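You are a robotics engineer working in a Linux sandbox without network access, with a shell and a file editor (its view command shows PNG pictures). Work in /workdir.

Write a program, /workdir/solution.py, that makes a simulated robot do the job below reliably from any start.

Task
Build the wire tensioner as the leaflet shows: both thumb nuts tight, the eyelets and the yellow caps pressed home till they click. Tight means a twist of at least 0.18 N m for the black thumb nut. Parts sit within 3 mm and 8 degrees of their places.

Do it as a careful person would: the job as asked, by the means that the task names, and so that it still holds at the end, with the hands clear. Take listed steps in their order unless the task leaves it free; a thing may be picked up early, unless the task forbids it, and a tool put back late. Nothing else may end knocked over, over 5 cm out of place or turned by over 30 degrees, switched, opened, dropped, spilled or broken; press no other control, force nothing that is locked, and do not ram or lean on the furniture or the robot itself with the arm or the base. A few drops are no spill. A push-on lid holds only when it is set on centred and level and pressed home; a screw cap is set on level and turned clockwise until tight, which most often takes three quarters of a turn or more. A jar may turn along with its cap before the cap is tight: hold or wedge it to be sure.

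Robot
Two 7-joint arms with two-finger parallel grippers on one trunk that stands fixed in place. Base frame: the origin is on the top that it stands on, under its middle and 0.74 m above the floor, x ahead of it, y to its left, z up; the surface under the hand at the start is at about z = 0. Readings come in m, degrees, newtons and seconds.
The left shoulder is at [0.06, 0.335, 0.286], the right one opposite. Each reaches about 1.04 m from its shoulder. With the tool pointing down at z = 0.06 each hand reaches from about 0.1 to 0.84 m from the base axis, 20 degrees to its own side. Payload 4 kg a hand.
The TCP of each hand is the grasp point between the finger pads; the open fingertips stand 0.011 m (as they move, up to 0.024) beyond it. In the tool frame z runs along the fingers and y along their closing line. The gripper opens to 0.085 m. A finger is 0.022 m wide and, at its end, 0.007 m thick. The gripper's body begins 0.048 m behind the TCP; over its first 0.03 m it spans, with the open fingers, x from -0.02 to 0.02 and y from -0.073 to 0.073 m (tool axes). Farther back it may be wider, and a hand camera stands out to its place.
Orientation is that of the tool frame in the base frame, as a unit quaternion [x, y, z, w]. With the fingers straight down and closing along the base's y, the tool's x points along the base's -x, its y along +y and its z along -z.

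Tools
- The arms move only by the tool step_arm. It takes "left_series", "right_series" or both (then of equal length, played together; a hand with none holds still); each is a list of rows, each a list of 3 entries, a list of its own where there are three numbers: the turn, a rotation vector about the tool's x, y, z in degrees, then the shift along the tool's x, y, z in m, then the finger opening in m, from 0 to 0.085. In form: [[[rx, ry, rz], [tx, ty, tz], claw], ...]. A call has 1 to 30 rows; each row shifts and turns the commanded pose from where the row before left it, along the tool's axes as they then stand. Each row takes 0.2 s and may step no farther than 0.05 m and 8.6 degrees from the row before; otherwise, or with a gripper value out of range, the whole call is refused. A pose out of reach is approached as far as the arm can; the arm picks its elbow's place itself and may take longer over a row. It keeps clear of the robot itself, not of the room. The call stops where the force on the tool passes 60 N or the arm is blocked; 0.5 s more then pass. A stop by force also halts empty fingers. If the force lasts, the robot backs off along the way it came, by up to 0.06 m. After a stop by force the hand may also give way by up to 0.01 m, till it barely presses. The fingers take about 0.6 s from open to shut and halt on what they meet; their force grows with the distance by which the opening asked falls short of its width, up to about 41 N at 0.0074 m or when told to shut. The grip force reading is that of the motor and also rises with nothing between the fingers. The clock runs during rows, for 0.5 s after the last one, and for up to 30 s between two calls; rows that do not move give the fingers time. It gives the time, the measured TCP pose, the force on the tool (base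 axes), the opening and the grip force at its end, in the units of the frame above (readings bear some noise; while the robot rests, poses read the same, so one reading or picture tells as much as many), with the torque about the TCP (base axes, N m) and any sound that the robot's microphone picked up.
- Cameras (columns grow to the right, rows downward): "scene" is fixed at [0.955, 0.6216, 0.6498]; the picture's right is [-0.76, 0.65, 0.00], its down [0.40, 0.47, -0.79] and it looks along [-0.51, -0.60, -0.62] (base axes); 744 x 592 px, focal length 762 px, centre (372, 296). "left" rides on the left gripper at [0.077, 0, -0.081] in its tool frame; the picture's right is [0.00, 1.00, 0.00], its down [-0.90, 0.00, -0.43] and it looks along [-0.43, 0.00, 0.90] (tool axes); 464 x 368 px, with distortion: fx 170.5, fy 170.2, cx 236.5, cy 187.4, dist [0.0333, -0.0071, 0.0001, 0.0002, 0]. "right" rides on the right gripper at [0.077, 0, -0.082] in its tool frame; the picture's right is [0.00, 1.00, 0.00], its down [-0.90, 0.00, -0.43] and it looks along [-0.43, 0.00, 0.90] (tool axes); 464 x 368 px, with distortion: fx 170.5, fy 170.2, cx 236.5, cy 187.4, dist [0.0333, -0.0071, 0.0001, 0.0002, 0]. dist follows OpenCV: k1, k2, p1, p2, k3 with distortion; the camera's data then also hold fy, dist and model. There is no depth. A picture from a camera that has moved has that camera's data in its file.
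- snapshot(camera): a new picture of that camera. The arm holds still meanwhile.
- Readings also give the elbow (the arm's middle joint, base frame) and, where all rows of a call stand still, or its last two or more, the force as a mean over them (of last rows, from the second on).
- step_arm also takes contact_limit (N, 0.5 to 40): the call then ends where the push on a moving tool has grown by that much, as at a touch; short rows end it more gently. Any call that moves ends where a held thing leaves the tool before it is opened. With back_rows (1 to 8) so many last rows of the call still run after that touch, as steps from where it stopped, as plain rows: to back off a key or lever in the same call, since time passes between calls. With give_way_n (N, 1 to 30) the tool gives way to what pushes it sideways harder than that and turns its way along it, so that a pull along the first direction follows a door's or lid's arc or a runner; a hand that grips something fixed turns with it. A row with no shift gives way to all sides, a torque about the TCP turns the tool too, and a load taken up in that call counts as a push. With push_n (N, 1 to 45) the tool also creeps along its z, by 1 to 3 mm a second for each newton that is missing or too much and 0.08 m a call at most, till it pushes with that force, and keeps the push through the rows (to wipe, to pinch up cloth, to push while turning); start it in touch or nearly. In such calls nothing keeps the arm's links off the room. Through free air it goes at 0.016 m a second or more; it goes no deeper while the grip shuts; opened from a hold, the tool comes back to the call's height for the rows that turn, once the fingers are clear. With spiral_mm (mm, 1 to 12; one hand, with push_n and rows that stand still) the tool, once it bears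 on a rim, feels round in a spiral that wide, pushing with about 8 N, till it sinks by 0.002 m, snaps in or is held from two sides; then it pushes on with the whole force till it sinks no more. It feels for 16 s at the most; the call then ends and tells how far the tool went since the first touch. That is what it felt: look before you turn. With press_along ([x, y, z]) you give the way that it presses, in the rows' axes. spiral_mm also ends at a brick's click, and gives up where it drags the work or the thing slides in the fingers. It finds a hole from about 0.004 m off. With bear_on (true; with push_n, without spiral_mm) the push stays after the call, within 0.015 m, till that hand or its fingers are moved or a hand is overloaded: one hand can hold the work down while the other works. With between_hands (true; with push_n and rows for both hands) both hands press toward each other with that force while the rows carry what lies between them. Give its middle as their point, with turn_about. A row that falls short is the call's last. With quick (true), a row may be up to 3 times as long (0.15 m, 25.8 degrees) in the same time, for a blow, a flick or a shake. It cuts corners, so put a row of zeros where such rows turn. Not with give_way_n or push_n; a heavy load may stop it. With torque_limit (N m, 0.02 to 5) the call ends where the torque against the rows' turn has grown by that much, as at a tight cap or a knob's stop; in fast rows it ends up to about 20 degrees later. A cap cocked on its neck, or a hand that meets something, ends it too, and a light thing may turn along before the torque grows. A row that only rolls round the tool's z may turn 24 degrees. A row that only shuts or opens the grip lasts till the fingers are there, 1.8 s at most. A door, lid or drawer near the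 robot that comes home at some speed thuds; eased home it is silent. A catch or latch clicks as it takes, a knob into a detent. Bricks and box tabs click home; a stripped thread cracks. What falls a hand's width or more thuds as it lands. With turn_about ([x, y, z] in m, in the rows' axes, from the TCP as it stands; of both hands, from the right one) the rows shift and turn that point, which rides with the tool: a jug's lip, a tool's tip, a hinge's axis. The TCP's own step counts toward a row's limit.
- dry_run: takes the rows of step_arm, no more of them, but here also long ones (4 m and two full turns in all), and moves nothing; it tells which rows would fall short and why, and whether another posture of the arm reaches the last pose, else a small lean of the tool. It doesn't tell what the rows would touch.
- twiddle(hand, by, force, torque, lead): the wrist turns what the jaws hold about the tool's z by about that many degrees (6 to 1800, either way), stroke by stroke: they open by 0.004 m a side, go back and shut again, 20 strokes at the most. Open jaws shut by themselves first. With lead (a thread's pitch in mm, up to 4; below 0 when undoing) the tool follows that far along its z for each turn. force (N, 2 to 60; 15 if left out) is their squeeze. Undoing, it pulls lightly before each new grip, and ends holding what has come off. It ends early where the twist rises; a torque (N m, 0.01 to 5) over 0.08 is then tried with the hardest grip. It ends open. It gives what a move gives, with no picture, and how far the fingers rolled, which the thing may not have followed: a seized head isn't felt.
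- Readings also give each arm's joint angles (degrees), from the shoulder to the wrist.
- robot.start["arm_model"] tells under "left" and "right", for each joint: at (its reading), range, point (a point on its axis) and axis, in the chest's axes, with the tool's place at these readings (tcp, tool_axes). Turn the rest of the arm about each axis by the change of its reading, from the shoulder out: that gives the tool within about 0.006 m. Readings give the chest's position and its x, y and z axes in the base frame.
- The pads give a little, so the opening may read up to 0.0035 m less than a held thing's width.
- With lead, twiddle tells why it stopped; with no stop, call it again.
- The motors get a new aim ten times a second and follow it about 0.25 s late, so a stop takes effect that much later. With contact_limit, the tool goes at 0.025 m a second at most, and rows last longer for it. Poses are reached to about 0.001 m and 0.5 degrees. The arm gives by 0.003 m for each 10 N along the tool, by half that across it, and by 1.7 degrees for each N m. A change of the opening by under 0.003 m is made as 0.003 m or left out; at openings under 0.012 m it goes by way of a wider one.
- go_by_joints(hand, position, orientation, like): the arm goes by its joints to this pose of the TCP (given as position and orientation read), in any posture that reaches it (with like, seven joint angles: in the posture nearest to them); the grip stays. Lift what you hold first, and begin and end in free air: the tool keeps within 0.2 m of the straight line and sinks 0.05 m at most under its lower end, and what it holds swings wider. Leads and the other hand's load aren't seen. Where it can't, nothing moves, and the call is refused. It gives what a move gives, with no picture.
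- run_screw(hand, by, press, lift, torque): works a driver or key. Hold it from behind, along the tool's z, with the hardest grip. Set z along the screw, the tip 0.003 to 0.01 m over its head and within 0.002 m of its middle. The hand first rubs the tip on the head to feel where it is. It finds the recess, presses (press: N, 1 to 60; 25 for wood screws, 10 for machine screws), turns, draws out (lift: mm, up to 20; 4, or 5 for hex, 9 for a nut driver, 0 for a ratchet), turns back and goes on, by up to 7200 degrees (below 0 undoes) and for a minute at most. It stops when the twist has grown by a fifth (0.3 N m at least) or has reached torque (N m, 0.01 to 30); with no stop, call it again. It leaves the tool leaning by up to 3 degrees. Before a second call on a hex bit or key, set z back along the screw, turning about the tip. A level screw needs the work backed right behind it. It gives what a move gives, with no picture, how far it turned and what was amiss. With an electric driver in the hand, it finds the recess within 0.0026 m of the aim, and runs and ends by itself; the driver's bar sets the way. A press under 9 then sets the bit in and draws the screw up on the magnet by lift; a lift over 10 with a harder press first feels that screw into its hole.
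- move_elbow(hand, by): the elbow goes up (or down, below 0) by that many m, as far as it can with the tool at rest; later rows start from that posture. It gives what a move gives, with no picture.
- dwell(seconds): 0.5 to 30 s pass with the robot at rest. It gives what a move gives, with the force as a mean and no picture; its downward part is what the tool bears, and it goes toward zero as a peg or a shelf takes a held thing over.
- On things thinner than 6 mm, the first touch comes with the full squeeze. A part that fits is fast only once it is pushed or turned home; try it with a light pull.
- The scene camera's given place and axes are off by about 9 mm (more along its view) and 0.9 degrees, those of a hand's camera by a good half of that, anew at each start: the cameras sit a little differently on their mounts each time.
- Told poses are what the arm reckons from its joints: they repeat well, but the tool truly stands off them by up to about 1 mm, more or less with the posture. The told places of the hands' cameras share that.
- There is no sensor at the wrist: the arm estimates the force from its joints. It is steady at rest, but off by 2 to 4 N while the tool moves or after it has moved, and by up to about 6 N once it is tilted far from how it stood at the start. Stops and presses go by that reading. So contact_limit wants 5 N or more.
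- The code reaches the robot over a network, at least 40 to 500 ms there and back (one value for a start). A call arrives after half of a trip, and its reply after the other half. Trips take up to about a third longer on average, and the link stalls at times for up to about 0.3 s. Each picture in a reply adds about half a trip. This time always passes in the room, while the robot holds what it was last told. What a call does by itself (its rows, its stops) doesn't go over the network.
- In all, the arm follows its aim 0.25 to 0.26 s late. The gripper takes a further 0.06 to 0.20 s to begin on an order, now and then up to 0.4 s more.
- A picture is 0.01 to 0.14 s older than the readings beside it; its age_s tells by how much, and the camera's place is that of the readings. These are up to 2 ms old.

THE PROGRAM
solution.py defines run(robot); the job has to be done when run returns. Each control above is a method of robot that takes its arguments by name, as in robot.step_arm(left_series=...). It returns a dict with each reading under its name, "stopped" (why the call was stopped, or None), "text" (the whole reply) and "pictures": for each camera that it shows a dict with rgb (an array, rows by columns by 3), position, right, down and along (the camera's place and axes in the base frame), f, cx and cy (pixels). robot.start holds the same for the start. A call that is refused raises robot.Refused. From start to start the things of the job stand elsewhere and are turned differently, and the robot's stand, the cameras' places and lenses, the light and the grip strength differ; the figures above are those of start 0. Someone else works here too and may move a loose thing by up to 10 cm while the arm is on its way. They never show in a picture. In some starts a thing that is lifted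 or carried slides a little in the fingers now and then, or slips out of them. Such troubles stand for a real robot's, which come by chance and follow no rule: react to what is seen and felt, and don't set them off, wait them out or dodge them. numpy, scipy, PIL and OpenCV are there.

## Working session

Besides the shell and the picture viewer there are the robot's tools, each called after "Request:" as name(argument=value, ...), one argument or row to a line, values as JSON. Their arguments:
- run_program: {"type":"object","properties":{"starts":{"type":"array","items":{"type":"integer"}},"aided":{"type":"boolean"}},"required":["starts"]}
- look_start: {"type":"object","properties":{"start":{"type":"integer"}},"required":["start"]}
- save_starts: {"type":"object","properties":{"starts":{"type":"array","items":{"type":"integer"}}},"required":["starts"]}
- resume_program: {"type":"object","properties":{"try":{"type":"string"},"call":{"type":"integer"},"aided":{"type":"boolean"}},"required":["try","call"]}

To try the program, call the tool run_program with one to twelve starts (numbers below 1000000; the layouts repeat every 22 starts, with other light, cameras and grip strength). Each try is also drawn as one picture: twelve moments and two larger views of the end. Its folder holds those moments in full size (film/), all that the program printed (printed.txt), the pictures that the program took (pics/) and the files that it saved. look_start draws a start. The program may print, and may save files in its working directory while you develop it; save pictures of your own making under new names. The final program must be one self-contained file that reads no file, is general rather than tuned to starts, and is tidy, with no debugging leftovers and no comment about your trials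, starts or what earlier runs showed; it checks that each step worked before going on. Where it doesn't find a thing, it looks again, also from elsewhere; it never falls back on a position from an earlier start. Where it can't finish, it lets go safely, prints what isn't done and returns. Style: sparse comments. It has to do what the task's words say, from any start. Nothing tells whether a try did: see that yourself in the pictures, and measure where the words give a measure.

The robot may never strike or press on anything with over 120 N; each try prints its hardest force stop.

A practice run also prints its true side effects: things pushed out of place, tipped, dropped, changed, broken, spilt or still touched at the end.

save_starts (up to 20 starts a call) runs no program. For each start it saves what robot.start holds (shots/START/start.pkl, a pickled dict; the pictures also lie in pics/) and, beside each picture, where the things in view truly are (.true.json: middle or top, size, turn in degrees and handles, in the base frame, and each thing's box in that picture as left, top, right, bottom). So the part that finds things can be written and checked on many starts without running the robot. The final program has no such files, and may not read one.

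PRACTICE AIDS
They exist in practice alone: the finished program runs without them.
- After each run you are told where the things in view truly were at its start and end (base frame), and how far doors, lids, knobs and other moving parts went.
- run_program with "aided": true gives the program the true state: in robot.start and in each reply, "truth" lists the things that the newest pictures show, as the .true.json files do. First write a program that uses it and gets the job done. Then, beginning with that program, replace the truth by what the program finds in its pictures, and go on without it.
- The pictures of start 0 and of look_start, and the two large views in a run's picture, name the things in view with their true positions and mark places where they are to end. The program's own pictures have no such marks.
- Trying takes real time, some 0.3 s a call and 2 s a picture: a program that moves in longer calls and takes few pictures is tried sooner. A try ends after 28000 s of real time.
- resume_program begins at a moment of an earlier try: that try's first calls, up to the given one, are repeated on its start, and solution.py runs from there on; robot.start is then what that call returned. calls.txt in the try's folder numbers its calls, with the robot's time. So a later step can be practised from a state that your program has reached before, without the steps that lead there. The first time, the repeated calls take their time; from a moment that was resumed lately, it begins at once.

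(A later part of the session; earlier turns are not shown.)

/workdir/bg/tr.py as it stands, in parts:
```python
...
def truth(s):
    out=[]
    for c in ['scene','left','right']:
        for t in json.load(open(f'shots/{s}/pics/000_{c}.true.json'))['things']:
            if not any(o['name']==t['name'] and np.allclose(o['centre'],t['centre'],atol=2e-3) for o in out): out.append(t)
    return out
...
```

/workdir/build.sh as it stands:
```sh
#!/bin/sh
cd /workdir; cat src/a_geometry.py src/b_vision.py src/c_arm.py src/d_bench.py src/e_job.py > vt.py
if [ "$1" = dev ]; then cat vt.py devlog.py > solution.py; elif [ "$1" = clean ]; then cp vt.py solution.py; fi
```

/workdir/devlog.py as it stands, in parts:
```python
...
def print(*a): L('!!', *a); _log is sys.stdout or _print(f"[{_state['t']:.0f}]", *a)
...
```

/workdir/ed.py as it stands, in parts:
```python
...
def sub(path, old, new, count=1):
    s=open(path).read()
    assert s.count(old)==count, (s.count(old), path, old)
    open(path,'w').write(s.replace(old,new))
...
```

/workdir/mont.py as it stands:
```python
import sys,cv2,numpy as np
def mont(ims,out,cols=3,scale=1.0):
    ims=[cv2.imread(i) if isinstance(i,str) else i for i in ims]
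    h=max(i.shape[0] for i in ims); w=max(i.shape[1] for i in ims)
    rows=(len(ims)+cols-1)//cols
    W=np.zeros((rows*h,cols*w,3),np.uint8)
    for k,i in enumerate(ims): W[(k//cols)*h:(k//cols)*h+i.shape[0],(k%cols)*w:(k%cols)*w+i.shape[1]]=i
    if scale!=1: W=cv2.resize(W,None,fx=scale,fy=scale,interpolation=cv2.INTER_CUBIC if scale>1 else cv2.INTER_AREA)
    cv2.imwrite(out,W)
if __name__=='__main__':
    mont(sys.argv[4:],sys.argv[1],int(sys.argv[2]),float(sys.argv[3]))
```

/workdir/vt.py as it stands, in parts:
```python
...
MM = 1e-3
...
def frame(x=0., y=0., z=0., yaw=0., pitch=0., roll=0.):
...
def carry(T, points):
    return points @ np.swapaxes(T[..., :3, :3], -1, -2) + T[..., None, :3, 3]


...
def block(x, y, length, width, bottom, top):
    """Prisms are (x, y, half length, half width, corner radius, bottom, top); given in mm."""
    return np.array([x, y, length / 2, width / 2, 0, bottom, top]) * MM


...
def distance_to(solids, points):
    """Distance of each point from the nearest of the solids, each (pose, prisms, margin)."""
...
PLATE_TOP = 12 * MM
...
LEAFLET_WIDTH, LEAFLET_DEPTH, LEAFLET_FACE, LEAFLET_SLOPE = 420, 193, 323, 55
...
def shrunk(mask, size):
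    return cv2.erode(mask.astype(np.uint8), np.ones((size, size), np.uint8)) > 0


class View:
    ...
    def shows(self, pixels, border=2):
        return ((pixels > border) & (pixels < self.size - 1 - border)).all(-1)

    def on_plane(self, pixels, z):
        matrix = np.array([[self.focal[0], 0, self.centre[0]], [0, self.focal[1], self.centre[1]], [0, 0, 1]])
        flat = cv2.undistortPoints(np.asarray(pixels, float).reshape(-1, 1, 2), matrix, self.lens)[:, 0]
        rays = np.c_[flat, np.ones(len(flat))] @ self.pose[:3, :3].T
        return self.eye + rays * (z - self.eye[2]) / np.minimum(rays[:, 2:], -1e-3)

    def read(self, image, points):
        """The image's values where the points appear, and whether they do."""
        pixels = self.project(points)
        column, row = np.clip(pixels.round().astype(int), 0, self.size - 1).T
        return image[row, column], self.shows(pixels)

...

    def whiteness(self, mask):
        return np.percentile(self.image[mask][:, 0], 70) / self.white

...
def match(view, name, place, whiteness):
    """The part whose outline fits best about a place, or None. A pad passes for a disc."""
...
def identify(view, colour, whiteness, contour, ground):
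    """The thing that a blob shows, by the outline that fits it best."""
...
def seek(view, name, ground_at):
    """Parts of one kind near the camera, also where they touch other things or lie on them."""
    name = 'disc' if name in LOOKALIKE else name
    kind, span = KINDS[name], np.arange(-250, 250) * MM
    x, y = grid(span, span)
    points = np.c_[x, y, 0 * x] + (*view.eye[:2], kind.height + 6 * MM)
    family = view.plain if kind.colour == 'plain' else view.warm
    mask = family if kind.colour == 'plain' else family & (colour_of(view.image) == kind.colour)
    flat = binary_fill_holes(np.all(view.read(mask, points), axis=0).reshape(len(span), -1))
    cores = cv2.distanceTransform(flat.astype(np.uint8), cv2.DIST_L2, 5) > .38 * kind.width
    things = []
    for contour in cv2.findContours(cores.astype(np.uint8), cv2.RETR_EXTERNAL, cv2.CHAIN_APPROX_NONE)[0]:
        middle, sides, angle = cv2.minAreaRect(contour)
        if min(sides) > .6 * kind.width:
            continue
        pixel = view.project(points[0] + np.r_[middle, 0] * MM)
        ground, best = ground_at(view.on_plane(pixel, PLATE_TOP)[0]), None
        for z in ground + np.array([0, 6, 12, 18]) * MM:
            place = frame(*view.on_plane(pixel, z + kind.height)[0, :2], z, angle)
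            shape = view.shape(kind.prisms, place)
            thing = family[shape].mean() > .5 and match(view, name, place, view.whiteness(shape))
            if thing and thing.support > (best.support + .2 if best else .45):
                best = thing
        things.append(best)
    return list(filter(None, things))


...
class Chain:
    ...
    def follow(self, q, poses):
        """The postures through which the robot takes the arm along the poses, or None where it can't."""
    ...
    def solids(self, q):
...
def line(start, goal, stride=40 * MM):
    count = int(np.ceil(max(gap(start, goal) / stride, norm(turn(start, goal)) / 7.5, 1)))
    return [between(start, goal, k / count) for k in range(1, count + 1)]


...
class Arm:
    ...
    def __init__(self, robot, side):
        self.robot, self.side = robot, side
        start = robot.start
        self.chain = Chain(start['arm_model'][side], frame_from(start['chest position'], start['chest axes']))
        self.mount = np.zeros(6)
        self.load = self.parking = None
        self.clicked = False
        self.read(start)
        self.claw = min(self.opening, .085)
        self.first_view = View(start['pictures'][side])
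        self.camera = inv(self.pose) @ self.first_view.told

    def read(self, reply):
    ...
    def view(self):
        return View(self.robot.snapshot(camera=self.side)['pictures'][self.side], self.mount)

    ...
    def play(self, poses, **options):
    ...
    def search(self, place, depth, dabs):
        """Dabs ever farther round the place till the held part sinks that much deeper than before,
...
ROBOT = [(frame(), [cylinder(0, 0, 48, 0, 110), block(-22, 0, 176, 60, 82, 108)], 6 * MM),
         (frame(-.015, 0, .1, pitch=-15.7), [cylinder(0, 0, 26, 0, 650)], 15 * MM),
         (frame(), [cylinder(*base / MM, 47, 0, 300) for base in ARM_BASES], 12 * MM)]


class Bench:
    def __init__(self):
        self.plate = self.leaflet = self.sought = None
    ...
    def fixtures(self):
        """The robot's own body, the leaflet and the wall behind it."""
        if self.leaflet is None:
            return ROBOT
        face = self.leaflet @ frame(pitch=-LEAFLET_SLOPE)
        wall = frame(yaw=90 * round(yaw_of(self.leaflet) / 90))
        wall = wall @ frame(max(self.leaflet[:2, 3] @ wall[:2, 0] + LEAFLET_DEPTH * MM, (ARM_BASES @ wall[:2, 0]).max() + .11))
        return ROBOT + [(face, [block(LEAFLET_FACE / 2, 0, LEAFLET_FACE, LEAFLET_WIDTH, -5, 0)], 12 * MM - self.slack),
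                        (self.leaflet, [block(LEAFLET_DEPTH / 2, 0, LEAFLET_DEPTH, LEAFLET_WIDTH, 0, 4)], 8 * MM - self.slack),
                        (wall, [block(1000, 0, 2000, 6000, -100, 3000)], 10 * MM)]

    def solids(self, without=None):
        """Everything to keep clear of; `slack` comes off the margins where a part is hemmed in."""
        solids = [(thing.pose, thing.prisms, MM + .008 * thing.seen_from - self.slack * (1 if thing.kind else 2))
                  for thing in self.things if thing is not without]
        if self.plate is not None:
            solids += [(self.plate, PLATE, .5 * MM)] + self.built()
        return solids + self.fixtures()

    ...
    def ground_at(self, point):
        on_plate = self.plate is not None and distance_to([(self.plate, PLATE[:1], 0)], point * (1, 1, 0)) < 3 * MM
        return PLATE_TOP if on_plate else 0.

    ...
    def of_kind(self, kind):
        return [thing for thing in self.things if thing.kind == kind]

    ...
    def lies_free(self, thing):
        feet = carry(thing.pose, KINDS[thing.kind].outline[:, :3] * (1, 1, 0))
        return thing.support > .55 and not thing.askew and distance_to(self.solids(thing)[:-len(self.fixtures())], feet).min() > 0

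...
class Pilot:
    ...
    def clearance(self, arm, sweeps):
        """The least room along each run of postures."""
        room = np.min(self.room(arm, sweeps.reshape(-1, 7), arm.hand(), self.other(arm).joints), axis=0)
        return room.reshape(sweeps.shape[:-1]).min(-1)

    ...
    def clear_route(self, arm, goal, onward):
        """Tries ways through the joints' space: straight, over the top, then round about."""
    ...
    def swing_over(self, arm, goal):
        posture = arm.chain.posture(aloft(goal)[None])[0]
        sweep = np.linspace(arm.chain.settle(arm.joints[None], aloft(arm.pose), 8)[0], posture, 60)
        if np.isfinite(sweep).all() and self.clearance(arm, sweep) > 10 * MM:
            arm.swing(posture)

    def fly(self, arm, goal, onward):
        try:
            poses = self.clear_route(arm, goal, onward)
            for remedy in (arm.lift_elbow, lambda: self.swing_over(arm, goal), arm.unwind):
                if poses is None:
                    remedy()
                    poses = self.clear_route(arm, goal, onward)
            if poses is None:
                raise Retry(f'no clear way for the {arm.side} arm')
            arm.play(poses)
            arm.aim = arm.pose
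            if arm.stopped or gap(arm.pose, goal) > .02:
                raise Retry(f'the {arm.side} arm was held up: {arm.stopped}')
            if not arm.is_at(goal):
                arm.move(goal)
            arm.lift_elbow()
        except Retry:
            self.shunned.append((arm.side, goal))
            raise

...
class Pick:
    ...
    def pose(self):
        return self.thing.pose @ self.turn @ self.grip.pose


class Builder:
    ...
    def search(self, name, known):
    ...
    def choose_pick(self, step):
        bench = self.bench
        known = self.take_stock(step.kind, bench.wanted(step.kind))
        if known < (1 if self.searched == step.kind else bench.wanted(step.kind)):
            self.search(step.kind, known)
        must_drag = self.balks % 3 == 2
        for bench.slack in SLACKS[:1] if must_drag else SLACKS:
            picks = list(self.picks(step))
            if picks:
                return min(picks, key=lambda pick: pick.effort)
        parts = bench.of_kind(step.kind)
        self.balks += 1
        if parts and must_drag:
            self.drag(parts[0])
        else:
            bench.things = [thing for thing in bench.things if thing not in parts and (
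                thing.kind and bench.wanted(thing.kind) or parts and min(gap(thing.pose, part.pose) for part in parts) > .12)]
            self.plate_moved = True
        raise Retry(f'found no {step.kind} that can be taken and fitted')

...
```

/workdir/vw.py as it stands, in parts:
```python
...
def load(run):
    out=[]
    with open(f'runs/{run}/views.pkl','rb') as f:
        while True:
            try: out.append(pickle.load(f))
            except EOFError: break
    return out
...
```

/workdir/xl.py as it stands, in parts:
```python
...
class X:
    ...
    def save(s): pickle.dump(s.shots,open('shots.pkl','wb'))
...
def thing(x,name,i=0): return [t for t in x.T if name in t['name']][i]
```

```bash
cd /workdir && grep "not tight" -B16 -A14 runs/039_start146/log.txt | cut -c1-330; grep "needs another" -B4 -A2 runs/039_start138/log.txt | cut -c1-170; grep -h BEARINGS runs/039*/log.txt | cut -c1-520
```

```text
[237 573s]     plate (450.1,-54.5,0.0 y-0.4) [] uncovered 3 lever 
[238 575s]   flew right (439,-24,79 h45 t0) [38, 39, -2, 96, 2, 45, 4]
[244 582s]     search True 4.5,-3.2:0.3/6 0.0,0.1:1.8/4
[244 582s]     threaded True [0.  0.1 6.4] rest 6.0 entry 8.5
[244 582s]     let go, part at (438.3,-24.3,36.4 y44.9)
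[247 586s]   flew right (438,-24,136 h45 t0) [38, 34, -2, 93, 2, 53, 4]
[248 586s]     plate (449.9,-54.7,0.0 y-0.4) [] uncovered  lever 
[249 587s]   flew right (438,-25,79 h44 t0) [37, 39, -2, 96, 2, 44, 4]
[254 652s]     twiddle {'by': 800} (437.6,-23.8,59.8 y-35.7) F [-0.2, 0.1, -0.1] op 0.0384 q [47, 41, 14, 98, -15, 42, -62] ['fingers rolled: 800.0', 'strokes: 6']
[256 714s]     twiddle {'by': 800} (437.8,-24.8,58.3 y-115.9) F [0.4, 0.9, -1.2] op 0.0384 q [60, 44, 34, 100, -33, 46, -126] ['fingers rolled: 800.0', 'strokes: 6']
[258 778s]     twiddle {'by': 800} (438.2,-24.8,55.1 y-75.3) F [-0.1, 1.2, -0.6] op 0.0384 q [53, 42, 23, 100, -24, 42, -94] ['fingers rolled: 551.0', 'strokes: 6', 'stopped: the twist at the wrist rose to the torque asked for']
[260 788s]     twiddle {'by': 90} (437.9,-24.2,55.7 y-165.1) F [-2.3, 0.8, 1.1] op 0.0384 q [66, 47, 45, 100, -43, 50, -168] ['fingers rolled: 90.0', 'strokes: 2']
[262 812s]     twiddle {'by': 800} (437.9,-24.0,56.7 y44.4) F [-1.1, 0.1, -0.9] op 0.0384 q [32, 41, -10, 98, 11, 40, -4] ['fingers rolled: 31.0', 'strokes: 2', 'stopped: the twist at the wrist rose to the torque asked for']
[264 822s]     twiddle {'by': 90} (437.7,-23.8,56.3 y-45.2) F [-0.5, -0.4, -0.2] op 0.0384 q [48, 41, 14, 99, -14, 40, -72] ['fingers rolled: 90.0', 'strokes: 2']
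[266 865s]     twiddle {'by': 800} (437.0,-23.5,55.9 y-15.0) F [-0.3, -0.3, 0.8] op 0.0384 q [43, 41, 7, 99, -6, 39, -48] ['fingers rolled: 313.0', 'strokes: 5', 'stopped: the twist at the wrist rose to the torque asked for']
[268 875s]     twiddle {'by': 90} (437.8,-23.7,55.8 y-104.9) F [-0.8, 0.1, -0.8] op 0.0384 q [58, 43, 31, 100, -31, 44, -118] ['fingers rolled: 90.0', 'strokes: 2']
[270 877s] !! the thumb nut over the wheel is not tight
[270 877s] STEP thumb nut over the wheel real 1557
[271 882s]   flew right (438,-25,135 h44 t0) [36, 34, -5, 93, 4, 53, 2]
[272 882s]     plate (449.7,-54.0,0.0 y-0.4) [] uncovered  lever 
[273 884s]   flew right (438,-23,80 h44 t-0) [35, 39, -5, 96, 4, 45, 2]
[278 931s]     twiddle {'by': 800} (437.2,-24.0,56.1 y13.6) F [-1.3, -0.7, -1.4] op 0.0388 q [39, 42, 1, 97, -2, 42, -24] ['fingers rolled: 390.0', 'strokes: 5', 'stopped: the twist at the wrist rose to the torque asked for']
[280 944s]     twiddle {'by': 90} (437.8,-23.6,55.8 y11.7) F [0.1, -0.1, 0.0] op 0.0388 q [40, 42, 2, 97, -2, 42, -25] ['fingers rolled: 1.0', 'strokes: 2', 'stopped: the twist at the wrist rose to the torque asked for']
[282 946s] STEP dancer arm real 1682
[282 946s]   pick right lever (720.4,-271.7,0.0 y43.1) (707,-284,26 h43 t0) direct e1.5 s0.74 w0.87
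[283 949s]   flew right (708,-283,105 h43 t0) [2, 57, -6, 52, 5, 72, 37]
[285 950s]   flew right (706,-283,51 h44 t-0) [2, 60, -6, 55, 6, 65, 36]
[286 953s]     feel free [-0.6 -0.7  0.2] F 0.6
[289 956s]   took (719.5,-270.2,0.0 y43.7) s0.81 op 16.0 in hand [0.8 0.  0.7]
[290 960s]   flew right (526,-28,122 h-55 t-0) [43, 43, 18, 79, -14, 59, -78]
[291 960s]     plate (449.6,-53.6,0.0 y-0.3) [] uncovered 0 lever 
[356 923s]     height 0.9(0.88)
[356 923s] STEP pulley on the dancer arm real 1516
[356 923s]   pick left pulley (148.6,-42.2,0.0 y-0.0) (149,-42,25 h-75 t0) direct e3.2 s1.00 w0.81
[357 926s]   flew left (149,-43,105 h-75 t0) [63, 28, -18, 115, 14, 39, -15]
[358 926s] !! the pulley needs another grip
[358 926s] STEP pulley on the dancer arm real 1518
[358 926s]   pick left pulley (148.2,-42.8,0.0 y-0.0) (150,-45,27 h-45 t-15) aside e4.1 s0.94 w0.81
--
[371 945s]   flew left (459,65,106 h-45 t-15) [31, 46, -8, 79, 9, 71, 4]
[372 945s]   aside (459,65,106 h-45 t-15)
[372 945s]   pick left pulley (450.2,75.0,0.0 y0.0) (450,75,25 h-30 t0) direct e1.7 s1.00 w0.93
[373 948s]   flew left (450,76,105 h-30 t-0) [29, 35, -6, 99, 5, 47, -7]
[374 948s] !! the pulley needs another grip
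[374 948s] STEP pulley on the dancer arm real 1537
[374 948s]   pick left pulley (450.3,75.0,0.0 y0.0) (452,73,27 h-60 t-15) aside e3.9 s0.97 w0.93
--
[387 966s]   flew left (457,64,106 h-60 t-15) [31, 45, -11, 80, 14, 70, 14]
[388 966s]   aside (457,64,106 h-60 t-15)
[388 966s]   pick left pulley (450.6,75.5,0.0 y0.0) (451,76,25 h-60 t0) direct e1.8 s0.97 w0.94
[389 968s]   flew left (450,75,105 h-60 t-0) [24, 36, -14, 98, 11, 47, 17]
[390 968s] !! the pulley needs another grip
[390 968s] STEP pulley on the dancer arm real 1556
[390 968s]   pick left pulley (450.5,75.4,0.0 y0.0) (453,75,27 h0 t-15) aside e3.9 s0.97 w0.94
[23 50s] BEARINGS (541.2,176.4,0.0 y-0.3) lever 230,-268; pulley 442,-283; eyelet 425,-212; cap 275,-113; cap 114,55; pulley 463,-142; cap 493,94; pad 120,132; pad 90,204; plain 429,7; yellow -43,-333; cap -38,-101; eyelet 457,202; wheel 217,345; nut 327,299; nut 403,316; disc 434,176; pad 491,399; plain -54,94; disc 444,-290
[39 88s] BEARINGS (565.4,122.2,0.0 y1.4) lever 208,-291; eyelet 462,-230; pulley 148,-45; pulley 463,-147; eyelet 505,-91; cap 526,-19; plain 156,-321; pad 155,129; plain 428,-45; nut 281,254; cap 495,19; pad 290,346; pad 353,286; cap 347,-316; disc 464,-149; pad 478,233; cap -217,386; plain -223,327; wheel 401,368; cap -107,-482; plain -95,-361; plain -92,-525; plain -89,-680; plain 220,-689; plain -63,-315; disc 146,-45; cap -48,269; nut 528,220
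[24 57s] BEARINGS (536.9,198.2,0.0 y0.8) pulley 59,-85; eyelet 160,-71; lever 289,-101; eyelet 78,125; cap 343,138; cap 459,117; nut 422,-53; disc 35,234; plain 379,58; disc 370,185; pad 168,378; pad 299,428; cap 431,178; wheel 378,454; nut 491,169; pulley 281,-238
[25 49s] BEARINGS (579.5,-39.7,0.0 y-2.6) cap 522,-228; eyelet 501,-298; eyelet 150,59; wheel 386,294; disc 447,-15; disc 306,304; pad 299,229; nut 91,124; cap 152,-259; nut 419,109; pulley 44,-149; pulley 339,-319; plain 430,-145; pad 490,203; lever 186,-423; cap 254,-422
[25 54s] BEARINGS (494.6,261.3,0.0 y90.5) cap 885,42; eyelet 709,173; pulley 719,41; cap 612,129; lever 720,-272; cap 441,53; eyelet 359,114; disc 724,41; pad 424,144; pad 382,58; nut 262,122; nut 431,-214; pulley 517,165; pad 153,113; wheel 209,21; plain 544,79; disc 194,-160
[24 70s] BEARINGS (426.0,102.1,0.0 y-0.4) cap -189,2; lever 48,-160; eyelet 160,-89; pulley 230,-120; cap 328,-178; pulley 352,-97; cap 268,97; cap 370,8; plain 4,-202; disc 231,-124; pad 18,213; nut -34,314; plain 280,5; wheel 357,110; eyelet 310,260; pad 112,441; disc 192,364; pad 287,435; nut 309,198; plain -208,317; pad 355,-100
[21 41s] BEARINGS (513.1,-234.7,0.0 y-88.3) yellow 746,441; eyelet 608,7; pad 539,-33; pulley 150,116; cap 275,39; lever 76,105; cap 209,-50; cap 399,-148; disc 145,117; pad 438,-23; nut 516,-86; pulley 288,-35; eyelet 605,-110; pad 840,184; nut 744,-76; disc 762,157; wheel 722,13; plain 617,453; plain 341,-75
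[30 63s] BEARINGS (516.9,220.1,0.0 y88.8) cap 759,199; pulley 522,149; eyelet 622,32; cap 751,-122; cap 457,61; lever 759,-226; plain 524,170; nut 450,164; pad 403,71; nut 341,57; pulley 837,-170; disc 546,23; wheel 285,-111; pad 294,-238; plain 436,-407; yellow 587,-671; eyelet 930,82; plain 628,-700; plain 646,77; plain 801,-536; plain 800,-703; plain 173,-535; plain -155,113; disc 343,113
[24 49s] BEARINGS (586.8,41.5,0.0 y-1.3) eyelet 458,15; cap 453,-172; eyelet 338,-144; cap 184,92; disc 520,102; pad 372,385; disc 176,232; pulley 148,46; pulley 104,-67; nut 217,402; nut 72,101; cap 196,-200; pad 158,338; lever 179,-301; plain 429,-43; wheel 454,286
[26 53s] BEARINGS (533.3,236.0,0.0 y88.3) cap 835,50; pulley 723,160; lever 747,-90; cap 813,-224; orange 749,-114; pulley 566,-230; cap 501,-208; nut 554,181; plain 644,79; wheel 524,80; pad 415,72; eyelet 810,-80; pad 365,159; disc 232,-49; disc 423,-189; nut 454,-275; eyelet 261,29; pad 566,-231
[24 49s] BEARINGS (534.0,245.1,0.0 y92.2) pulley 830,-45; cap 684,143; eyelet 732,-8; cap 605,148; pulley 800,-222; lever 671,-69; cap 487,153; eyelet 639,-210; disc 807,-226; plain 545,79; nut 402,166; pad 411,101; pad 335,172; nut 335,62; pad 441,-234; disc 228,-136; wheel 207,25
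[26 53s] BEARINGS (568.2,6.4,0.0 y-1.8) eyelet 358,-184; pulley 157,153; pad 442,393; pad 406,308; nut 106,180; cap 122,34; pulley 106,-24; disc 194,375; wheel 507,-5; lever 177,-150; disc 424,195; cap -135,194; eyelet 177,-267; cap 371,-294; plain 429,-43; nut 523,-135; cap 485,-345
```

```bash
cd /workdir && cat tr.py | head -20; cat > t_rng.py <<'EOF'
from tr import truth
import numpy as np
from vt import *
for n in range(22):
    T=truth(n); p=[t for t in T if 'plate' in t['name']][0]; P=frame(*p['centre'][:2],0,p['yaw'])
    c=np.array([t['centre'] for t in T if 'plate' not in t['name'] and 'leaflet' not in t['name']])
    l=carry(inv(P),c)
    print(n,len(c),'x %.2f %.2f y %.2f %.2f'%(c[:,0].min(),c[:,0].max(),c[:,1].min(),c[:,1].max()),'local x %.2f %.2f y %.2f %.2f'%(l[:,0].min(),l[:,0].max(),l[:,1].min(),l[:,1].max()),'far %.2f'%norm(l[:,:2],axis=1).max(), p['centre'][:2],p['yaw'])
EOF
python t_rng.py; ls shots | wc -l
```

```text
import json,glob,pickle,numpy as np
def truth(s):
    out=[]
    for c in ['scene','left','right']:
        for t in json.load(open(f'shots/{s}/pics/000_{c}.true.json'))['things']:
            if not any(o['name']==t['name'] and np.allclose(o['centre'],t['centre'],atol=2e-3) for o in out): out.append(t)
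    return out
if __name__=='__main__':
    for s in range(22):
        T=truth(s); st=pickle.load(open(f'shots/{s}/start.pkl','rb'))
        print(s,len(T),'L',st['left_position'],st['left_orientation'],'R',st['right_position'],st['right_orientation'])
        print('   ','; '.join(f"{t['name'].split()[-1]} {t['centre'][0]:.2f},{t['centre'][1]:.2f}"+(f" y{t['yaw']:.0f}" if t['name'].split()[-1] in('plate','eyelet','arm') else '')+(f" t{t['tilt']}" if t['tilt'] not in (0,90) else '') for t in T))
0 15 x 0.07 0.80 y -0.15 0.28 local x -0.36 0.34 y -0.28 0.20 far 0.42 [0.466, 0.102] -9.0
1 15 x 0.09 0.49 y -0.28 0.40 local x -0.30 0.39 y -0.20 0.20 far 0.41 [0.295, 0.1] -90.0
2 15 x 0.26 0.83 y -0.29 0.17 local x -0.29 0.28 y -0.24 0.23 far 0.30 [0.55, -0.055] 0.0
3 15 x 0.14 0.52 y -0.32 0.26 local x -0.26 0.32 y -0.16 0.22 far 0.33 [0.295, 0.0] -90.0
4 14 x 0.11 0.51 y -0.31 0.36 local x -0.36 0.31 y -0.18 0.22 far 0.39 [0.295, 0.0] -90.0
5 15 x 0.11 0.52 y -0.36 0.30 local x -0.40 0.26 y -0.19 0.23 far 0.40 [0.295, -0.1] -90.0
6 15 x 0.15 0.53 y -0.31 0.37 local x -0.40 0.28 y -0.17 0.22 far 0.40 [0.3, -0.022] -102.0
7 15 x 0.09 0.80 y -0.15 0.20 local x -0.10 0.36 y -0.40 0.24 far 0.41 [0.445, 0.216] -45.0
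8 15 x 0.04 0.49 y -0.24 0.45 local x -0.30 0.39 y -0.21 0.25 far 0.39 [0.245, 0.15] -90.0
9 14 x 0.10 0.48 y -0.21 0.46 local x -0.36 0.31 y -0.15 0.23 far 0.36 [0.245, 0.1] -90.0
10 15 x 0.22 0.91 y -0.27 0.17 local x -0.33 0.36 y -0.21 0.22 far 0.36 [0.55, -0.055] 0.0
11 15 x 0.16 0.82 y -0.16 0.24 local x -0.37 0.29 y -0.18 0.21 far 0.37 [0.45, 0.055] 180.0
12 14 x 0.01 0.45 y -0.36 0.34 local x -0.22 0.24 y -0.28 0.40 far 0.44 [0.233, 0.058] 174.0
13 14 x 0.04 0.52 y -0.42 0.30 local x -0.35 0.37 y -0.25 0.23 far 0.38 [0.295, -0.05] -90.0
14 15 x 0.15 0.89 y -0.27 0.17 local x -0.30 0.44 y -0.22 0.23 far 0.45 [0.45, -0.055] 0.0
15 13 x -0.04 0.37 y -0.18 0.44 local x -0.28 0.33 y -0.22 0.21 far 0.35 [0.158, 0.116] 86.0
16 15 x 0.07 0.84 y -0.15 0.18 local x -0.36 0.37 y -0.33 0.09 far 0.38 [0.452, 0.172] -11.0
17 15 x 0.28 0.93 y -0.24 0.20 local x -0.47 0.23 y -0.34 0.18 far 0.47 [0.536, -0.167] -143.0
18 15 x 0.07 0.52 y -0.30 0.41 local x -0.36 0.35 y -0.22 0.23 far 0.37 [0.295, 0.05] -90.0
19 15 x 0.23 0.84 y -0.28 0.18 local x -0.32 0.29 y -0.22 0.24 far 0.32 [0.55, -0.055] 0.0
20 15 x 0.21 0.83 y -0.23 0.17 local x -0.24 0.38 y -0.18 0.23 far 0.39 [0.45, -0.055] 0.0
21 15 x 0.11 0.52 y -0.35 0.39 local x -0.34 0.40 y -0.19 0.23 far 0.44 [0.295, 0.05] -90.0
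42
```

```bash
cd /workdir && cat vw.py && cat > t_sharp.py <<'EOF'
import sys,re,glob
from vw import *
from vt import *
import vt
rows=[]
def sharp(view,blob):
    im=view.image
    b=blob.astype(np.uint8)
    d=cv2.distanceTransform(b,cv2.DIST_L2,3)-cv2.distanceTransform(1-b,cv2.DIST_L2,3)
    def m(lo,hi): 
        k=(d>=lo)&(d<=hi)&((d>0)|view.ground); return im[k].mean(0) if k.any() else np.full(3,np.nan)
    near,far,core=m(-3,-1.9),m(-7,-5),m(1.5,100)
    return norm(near-far), norm(core-far)
for run in sys.argv[1:]:
    log=open(f'runs/{run}/log.txt').read()
    m=re.search(r'located \d \(([-\d.]+),([-\d.]+),([-\d.]+) y([-\d.]+)\)',log); bench=Bench(); bench.plate=frame(float(m[1])*MM,float(m[2])*MM,0,float(m[4]))
    for d in load(run):
        v=view(d)
        mask=v.plain&shrunk(~v.warm,3)
        cs,tree=cv2.findContours(mask.astype(np.uint8),cv2.RETR_CCOMP,cv2.CHAIN_APPROX_NONE)
        for c,l in zip(cs,tree[0] if cs else ()):
            if l[3]>=0 or not 8<=len(c)<900 or not v.shows(c).all(): continue
            blob=cv2.drawContours(np.zeros(mask.shape,np.uint8),[c],0,1,-1)>0
            g=bench.ground_at(v.on_plane(c.mean(0),PLATE_TOP)[0])
            if g or v.green[shrunk(~blob,5)>shrunk(~blob,11)].mean()<.4: continue
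            t=identify(v,'plain',v.whiteness(blob&mask),c,g)
            if t is None: continue
            rows.append((t.pose[0,3],t.pose[1,3],bool(t.kind),v.warm[blob].mean(),*sharp(v,blob),t.whiteness,d['n'],int(run[-3:])))
R=np.array(rows); np.save('sharp.npy',R)
np.set_printoptions(precision=2,suppress=True,linewidth=200)
for name,k in (('kind, on table',(R[:,2]>0)&(R[:,0]>0)&(R[:,3]<.3)),('behind, bright',(R[:,0]<-.06)&(R[:,6]>.5)),('kindless table',(R[:,2]==0)&(R[:,0]>0)&(R[:,3]<.3))):
    r=R[k]; print(name,len(r),'halo',np.nanpercentile(r[:,4],[1,5,25,50,75,95,99,100]),'ratio',np.nanpercentile(r[:,4]/r[:,5],[1,5,25,50,75,95,99,100]))
print('warm share',np.histogram(R[:,3],np.linspace(0,1,11))[0])
EOF
python t_sharp.py 039_start133 039_start138 039_start147 039_start153 039_start148 039_start149 039_start150 2>&1 | grep -v Warn
```

```text
import pickle,cv2,numpy as np,vt
from mont import mont
def load(run):
    out=[]
    with open(f'runs/{run}/views.pkl','rb') as f:
        while True:
            try: out.append(pickle.load(f))
            except EOFError: break
    return out
def rgb(d): return cv2.imdecode(d["picture"]["rgb"],1)
def bgr(d): return np.ascontiguousarray(rgb(d)[...,::-1])
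def view(d,mount=None): return vt.View(dict(d['picture'],rgb=rgb(d)),d['mount'] if mount is None else mount)
def byn(run): return {d['n']:d for d in load(run)}
def lab(im,t):
    im=im.copy(); cv2.putText(im,str(t),(3,14),0,.5,(255,0,255),1); return im
kind, on table 610 halo [ 2.62  8.48 14.14 16.92 21.06 27.27 36.01 46.31] ratio [0.05 0.07 0.1  0.18 0.25 0.39 0.54 0.61]
behind, bright 107 halo [13.68 18.06 20.55 21.99 23.94 26.8  33.81 41.18] ratio [0.14 0.16 0.18 0.2  0.22 0.25 0.26 0.31]
kindless table 456 halo [ 1.89  4.53 11.83 15.71 22.5  29.29 34.44 40.84] ratio [0.05 0.11 0.14 0.18 0.22 0.33 0.41 0.46]
warm share [1194    1    0    0    0    1    3    8    0    0]
```

```bash
cd /workdir && python - <<'EOF'
import re
s=open('t_sharp.py').read()
a=s.index('def sharp'); b=s.index('for run in')
s=s[:a]+'''def sharp(view,blob):
    im=view.image; b=blob.astype(np.uint8)
    d=cv2.distanceTransform(b,cv2.DIST_L2,3)-cv2.distanceTransform(1-b,cv2.DIST_L2,3)
    def span(k): return norm(cv2.morphologyEx(im,cv2.MORPH_GRADIENT,np.ones((k,k))),axis=2)
    k=(d>0)&(d<1.2)
    return np.median((span(3)/(span(9)+1))[k]),1.
'''+s[b:]
open('t_sharp.py','w').write(s)
EOF
python t_sharp.py 039_start133 039_start138 039_start147 039_start153 039_start148 039_start149 039_start150 2>&1 | grep -v Warn
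python - <<'EOF'
import numpy as np
np.set_printoptions(precision=2,suppress=True,linewidth=200)
R=np.load('/workdir/sharp.npy')
for run in np.unique(R[:,8]):
    r=R[R[:,8]==run]; a=r[(r[:,2]>0)&(r[:,0]>0)&(r[:,3]<.3)]; b=r[(r[:,0]<-.06)&(r[:,6]>.5)]
    print(run,np.sort(a[:,4])[:6],np.median(a[:,4]).round(2),'|',np.sort(b[:,4])[::max(1,len(b)//12)])
EOF
```

```text
kind, on table 610 halo [0.34 0.4  0.53 0.62 0.74 0.89 0.94 0.97] ratio [0.34 0.4  0.53 0.62 0.74 0.89 0.94 0.97]
behind, bright 107 halo [0.26 0.27 0.28 0.28 0.29 0.33 0.39 0.41] ratio [0.26 0.27 0.28 0.28 0.29 0.33 0.39 0.41]
kindless table 456 halo [0.25 0.27 0.35 0.48 0.57 0.8  0.85 0.89] ratio [0.25 0.27 0.35 0.48 0.57 0.8  0.85 0.89]
warm share [1194    1    0    0    0    1    3    8    0    0]
133.0 [0.46 0.48 0.48 0.49 0.5  0.5 ] 0.7 | [0.25 0.27 0.27 0.28 0.28 0.28 0.28 0.29 0.29 0.29 0.29 0.3  0.31]
138.0 [0.33 0.35 0.36 0.41 0.42 0.43] 0.77 | [0.31 0.32 0.34 0.36 0.41]
147.0 [0.36 0.37 0.4  0.42 0.42 0.42] 0.56 | [0.39]
148.0 [0.34 0.35 0.37 0.38 0.39 0.4 ] 0.65 | []
149.0 [0.33 0.34 0.36 0.36 0.37 0.38] 0.58 | [0.33]
150.0 [0.2  0.29 0.33 0.36 0.4  0.41] 0.66 | [0.29]
153.0 [0.32 0.38 0.4  0.4  0.42 0.43] 0.61 | []
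```

```bash
cd /workdir && python - <<'EOF'
s=open('t_sharp.py').read()
a=s.index('def sharp'); b=s.index('for run in')
s=s[:a]+'''def sharp(view,blob):
    im=view.image; pale=im[...,0]/(im[...,1]+1)
    ring=(shrunk(~blob,5)>shrunk(~blob,11))&view.green
    return np.median(pale[ring])-np.median(pale[view.green]),np.median(pale[ring])
'''+s[b:]
s=s.replace("'ratio',np.nanpercentile(r[:,4]/r[:,5]","'abs',np.nanpercentile(r[:,5]")
open('t_sharp.py','w').write(s)
EOF
python t_sharp.py $(ls runs | grep 039_) 2>&1 | grep -v Warn
python - <<'EOF'
import numpy as np
np.set_printoptions(precision=2,suppress=True,linewidth=200)
R=np.load('/workdir/sharp.npy')
for run in np.unique(R[:,8]):
    r=R[R[:,8]==run]; a=r[(r[:,2]>0)&(r[:,0]>0)&(r[:,3]<.3)]; b=r[(r[:,0]<-.06)&(r[:,6]>.5)]
    print(run,np.sort(a[:,4])[-6:],np.median(a[:,4]).round(2),'|',np.sort(b[:,4])[::max(1,len(b)//12)])
EOF
```

```text
kind, on table 1105 halo [-0.02 -0.02 -0.    0.    0.01  0.02  0.03  0.11] abs [0.55 0.55 0.57 0.58 0.59 0.61 0.62 0.63]
behind, bright 122 halo [0.02 0.03 0.07 0.11 0.14 0.16 0.17 0.18] abs [0.59 0.6  0.62 0.62 0.64 0.65 0.66 0.66]
kindless table 631 halo [-0.01 -0.    0.01  0.01  0.02  0.12  0.15  0.17] abs [0.55 0.57 0.58 0.6  0.61 0.64 0.66 0.67]
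warm share [1879    1    0    0    0    1    5    8    0    0]
133.0 [0.07 0.08 0.1  0.1  0.1  0.1 ] 0.01 | [0.03 0.06 0.07 0.09 0.1  0.11 0.12 0.13 0.14 0.14 0.15 0.16 0.17]
138.0 [0.02 0.02 0.02 0.03 0.03 0.03] -0.0 | [0.02 0.03 0.04 0.05 0.08]
140.0 [0.01 0.01 0.01 0.01 0.02 0.02] -0.0 | [0.02 0.02 0.03 0.03 0.04 0.04 0.05 0.06 0.06 0.08]
145.0 [0.03 0.03 0.03 0.03 0.03 0.03] 0.01 | [0.02 0.04 0.04 0.04 0.08]
146.0 [0.01 0.01 0.02 0.02 0.02 0.02] 0.0 | []
147.0 [0.01 0.02 0.02 0.02 0.02 0.02] 0.0 | [0.02]
148.0 [0.03 0.03 0.03 0.03 0.03 0.03] 0.0 | []
149.0 [0.02 0.02 0.02 0.02 0.03 0.11] -0.0 | [0.04]
150.0 [0.02 0.02 0.02 0.02 0.03 0.03] 0.0 | [0.04]
151.0 [0.03 0.03 0.03 0.03 0.04 0.04] -0.0 | []
152.0 [0.02 0.02 0.02 0.03 0.03 0.03] -0.0 | []
153.0 [0.02 0.02 0.03 0.03 0.03 0.03] 0.01 | []
```

```bash
cd /workdir && python - <<'EOF'
s=open('t_sharp.py').read()
a=s.index('def sharp'); b=s.index('for run in')
s=s[:a]+'''def sharp(view,blob):
    im=view.image; pale=im[...,0]/(im[...,1]+1)
    a,b,c=(shrunk(~blob,k) for k in (5,11,25))
    return np.median(pale[(a>b)&view.green])-np.median(pale[(b>c)&view.green]),np.median(pale[(a>b)&view.green])-np.percentile(pale[(a>c)&view.green],20)
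'''+s[b:]
open('t_sharp.py','w').write(s)
EOF
python t_sharp.py $(ls runs | grep 039_) 2>&1 | grep -v Warn
python - <<'EOF'
import numpy as np
np.set_printoptions(precision=2,suppress=True,linewidth=200)
R=np.load('/workdir/sharp.npy')
for run in np.unique(R[:,8]):
    r=R[R[:,8]==run]; a=r[(r[:,2]>0)&(r[:,0]>0)&(r[:,3]<.3)]; b=r[(r[:,0]<-.06)&(r[:,6]>.5)]
    print(run,np.sort(a[:,4])[-8:],np.median(a[:,4]).round(2),'|',np.sort(b[:,4])[::max(1,len(b)//12)])
print(R[(R[:,2]>0)&(R[:,0]>0)&(R[:,4]>.045)])
EOF
```

```text
kind, on table 1105 halo [-0.01 -0.01 -0.    0.    0.01  0.01  0.02  0.02] abs [0.01 0.01 0.01 0.02 0.02 0.02 0.03 0.04]
behind, bright 122 halo [0.02 0.03 0.08 0.09 0.09 0.1  0.11 0.11] abs [0.06 0.08 0.1  0.11 0.12 0.13 0.13 0.17]
kindless table 631 halo [-0.01 -0.    0.    0.01  0.01  0.09  0.1   0.11] abs [0.01 0.01 0.02 0.02 0.02 0.12 0.13 0.14]
warm share [1879    1    0    0    0    1    5    8    0    0]
133.0 [0.01 0.01 0.01 0.01 0.01 0.01 0.02 0.02] 0.0 | [0.02 0.07 0.08 0.08 0.08 0.09 0.09 0.09 0.09 0.09 0.09 0.1  0.1 ]
138.0 [0.01 0.01 0.01 0.01 0.01 0.01 0.01 0.01] 0.0 | [0.03 0.05 0.08 0.09 0.1 ]
140.0 [0.01 0.01 0.01 0.01 0.01 0.01 0.01 0.01] 0.0 | [0.01 0.02 0.03 0.03 0.08 0.09 0.09 0.09 0.1  0.1 ]
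145.0 [0.01 0.01 0.01 0.01 0.01 0.01 0.01 0.02] 0.0 | [0.08 0.08 0.08 0.09 0.09]
146.0 [0.01 0.01 0.01 0.01 0.01 0.01 0.01 0.01] 0.0 | []
147.0 [0.01 0.01 0.01 0.01 0.01 0.01 0.02 0.02] -0.0 | [0.02]
148.0 [0.01 0.01 0.01 0.01 0.01 0.02 0.02 0.02] 0.0 | []
149.0 [0.01 0.01 0.01 0.01 0.01 0.01 0.01 0.01] 0.0 | [0.05]
150.0 [0.01 0.01 0.01 0.01 0.01 0.01 0.01 0.02] 0.0 | [0.07]
151.0 [0.01 0.01 0.01 0.01 0.01 0.02 0.02 0.02] -0.0 | []
152.0 [0.01 0.01 0.01 0.01 0.01 0.02 0.02 0.02] -0.0 | []
153.0 [0.01 0.01 0.01 0.01 0.01 0.01 0.01 0.01] 0.0 | []
[]
```

```bash
cd /workdir && cp -r src src_ctx11 && cat ed.py && python - <<'EOF'
from ed import *
sub(V,'''    def whiteness(self, mask):''','''    def is_glare(self, blob):
        """Whether a blob fades into the green round it, as a lamp's reflection on the floor does."""
        pale = self.image[..., 0] / (self.image[..., 1] + 1)
        near, wide = (pale[(shrunk(~blob, 5) & self.green) > shrunk(~blob, size)] for size in (11, 25))
        return len(near) > 0 and np.median(near) - np.percentile(wide, 20) > .055

    def whiteness(self, mask):''')
sub(V,'''                continue
            pixels = view.image[blob & mask]''','''                continue
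            if not is_warm and (view.warm[blob].mean() > .3 or view.is_glare(blob)):
                continue
            pixels = view.image[blob & mask]''')
sub(V,'''            thing = family[shape].mean() > .5 and match(view, name, place, view.whiteness(shape))
            if thing and thing.support > (best.support + .2 if best else .45):
                best = thing''','''            thing = family[shape].mean() > .5 and match(view, name, place, view.whiteness(shape))
            if thing and thing.support > (best.support + .2 if best else .45):
                best = None if kind.colour == 'plain' and view.is_glare(shape) else thing''')
sub(B,'''12 * MM)]


class Bench''','''12 * MM)]
BEHIND = [(frame(), [block(-660, 0, 1000, 3000, -100, 120)], 0)]


class Bench''')
sub(B,'''        """The robot's own body, the leaflet and the wall behind it."""
        if self.leaflet is None:
            return ROBOT
''','''        """The robot's own body, the room behind it, the leaflet and the wall at its back."""
        if self.leaflet is None:
            return ROBOT + BEHIND
''')
sub(B,'''        return ROBOT + [(face, [block(LEAFLET_FACE / 2, 0, LEAFLET_FACE, LEAFLET_WIDTH, -5, 0)], 12 * MM - self.slack),
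                        (self.leaflet, [block(LEAFLET_DEPTH / 2, 0, LEAFLET_DEPTH, LEAFLET_WIDTH, 0, 4)], 8 * MM - self.slack),
                        (wall, [block(1000, 0, 2000, 6000, -100, 3000)], 10 * MM)]''','''        return ROBOT + BEHIND + [
            (face, [block(LEAFLET_FACE / 2, 0, LEAFLET_FACE, LEAFLET_WIDTH, -5, 0)], 12 * MM - self.slack),
            (self.leaflet, [block(LEAFLET_DEPTH / 2, 0, LEAFLET_DEPTH, LEAFLET_WIDTH, 0, 4)], 8 * MM - self.slack),
            (wall, [block(1000, 0, 2000, 6000, -100, 3000)], 10 * MM)]''')
sub(B,'''        return thing.support > .55 and not thing.askew and distance_to(self.solids(thing)[:-len(self.fixtures())], feet).min() > 0''',
'''        apart = thing.felt or distance_to(self.solids(thing)[:-len(self.fixtures())], feet).min() > 0
        return apart and thing.support > .55 and not thing.askew''')
sub(J,'''        parts = bench.of_kind(step.kind)
        self.balks += 1''','''        parts = [thing for thing in bench.of_kind(step.kind) if thing.checked]
        self.balks += 1''')
sub(J,'''    def fly(self, arm, goal, onward):
        try:
            poses = self.clear_route(arm, goal, onward)
            for remedy in (arm.lift_elbow, lambda: self.swing_over(arm, goal), arm.unwind):''','''    def retrace(self, arm):
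        """Backs out of a dead end, the way that the hand came."""
        if arm.flights:
            way = arm.flights.pop()[::-1]
            poses = line(arm.aim, way[0]) + way
            trail = arm.chain.follow(arm.joints, poses)
            if trail is not None and self.clearance(arm, trail) > min(self.clearance(arm, trail[:1]), 0) - 3 * MM:
                arm.play(poses)

    def fly(self, arm, goal, onward):
        try:
            poses = self.clear_route(arm, goal, onward)
            for remedy in (arm.lift_elbow, lambda: self.swing_over(arm, goal), arm.unwind, lambda: self.retrace(arm)):''')
sub(J,'''            arm.play(poses)
            arm.aim = arm.pose
''','''            arm.flights = [] if goal is arm.parking else arm.flights + [[arm.aim] + poses]
            arm.play(poses)
            arm.aim = arm.pose
''')
sub(A,'''        self.clicked = False
        self.read(start)''','''        self.flights, self.clicked = [], False
        self.read(start)''')
EOF
./build.sh dev; python rp.py 039_start148 455 612 | grep -c "pad("; python rp.py 039_start133 0 300 | grep -o "[a-z?]*(-[0-9]*,[^)]*)" | tr '\n' ' '; sed -n 196,225p fake.py
```

```text
G,V,A,B,J=[f'/workdir/src/{n}.py' for n in ('a_geometry','b_vision','c_arm','d_bench','e_job')]
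def sub(path, old, new, count=1):
    s=open(path).read()
    assert s.count(old)==count, (s.count(old), path, old)
    open(path,'w').write(s.replace(old,new))
def cut(path, first, nxt, new):
    s=open(path).read(); a=s.index(first); b=s.index(nxt,a+1)
    open(path,'w').write(s[:a]+new+s[b:])
15
?yellow(-48,-356,0 s0.00 w0.91 91x10 d0.69) cap(-39,-113,0 s0.69 w0.93 d0.56) ?plain(-73,89,0 s0.00 w0.63 14x50 d0.50) ?plain(-69,28,0 s0.00 w0.96 11x17 d0.22) ?plain(-48,300,0 s0.00 w0.61 10x20 d0.29) ?yellow(-53,128,0 s0.00 w0.94 10x171 d0.51) ?plain(-52,97,0 s0.00 w0.58 44x13 d0.48) ?yellow(-48,-356,0 s0.00 w0.91 91x10 d0.69)         s.t+=8; s.q[hand]=np.radians(like); s.cmd[hand]=s.tool(hand); print('   * go_by_joints'); return s.reply()
    def twiddle(s,hand,by,lead,torque=1):
        s.held[hand]=None
        T=s.tool(hand); o=min((o for o in s.objs if o.kind=='nut'),key=lambda o:gap(o.pose,T)); n=min(by,2160-o.turned); o.turned+=n; s.t+=12+n/15
        if norm(o.pose[:2,3]-T[:2,3])>.002: s.bad.append('twiddle off')
        o.pose=raised(o.pose,-n/360e3); o.home=o.turned>=2160; s.cmd[hand]=raised(T,-n/360e3); s.q[hand]=s.track(hand,s.q[hand],T,s.cmd[hand]); s.open[hand]=.0385
        return s.reply('the twist at the wrist rose to the torque asked for' if n<by else None,**{'fingers rolled':n})
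if __name__=='__main__':
    import os
    trouble=float(os.environ.get('TROUBLE',0))
    if os.environ.get('LOG'): exec(open('devlog.py').read().replace("open('log.txt','w',buffering=1)","sys.stdout"),vt.__dict__)
    for n in map(int,sys.argv[1:]):
        t0=time.time(); F=Fake(n,trouble); print('== start',n,flush=True)
        vt.run(F)
        print('   RESULT',n,'ok' if all(o.step and (o.home or not o.step.rest) for o in F.objs) else 'FAILED','t',round(F.t),'calls',F.calls,'pics',F.pics,'cpu',round(time.time()-t0),[min((b for b in F.bad if b[1:3]==k),key=lambda b:b[-1]) for k in {b[1:3] for b in F.bad}],flush=True)
```

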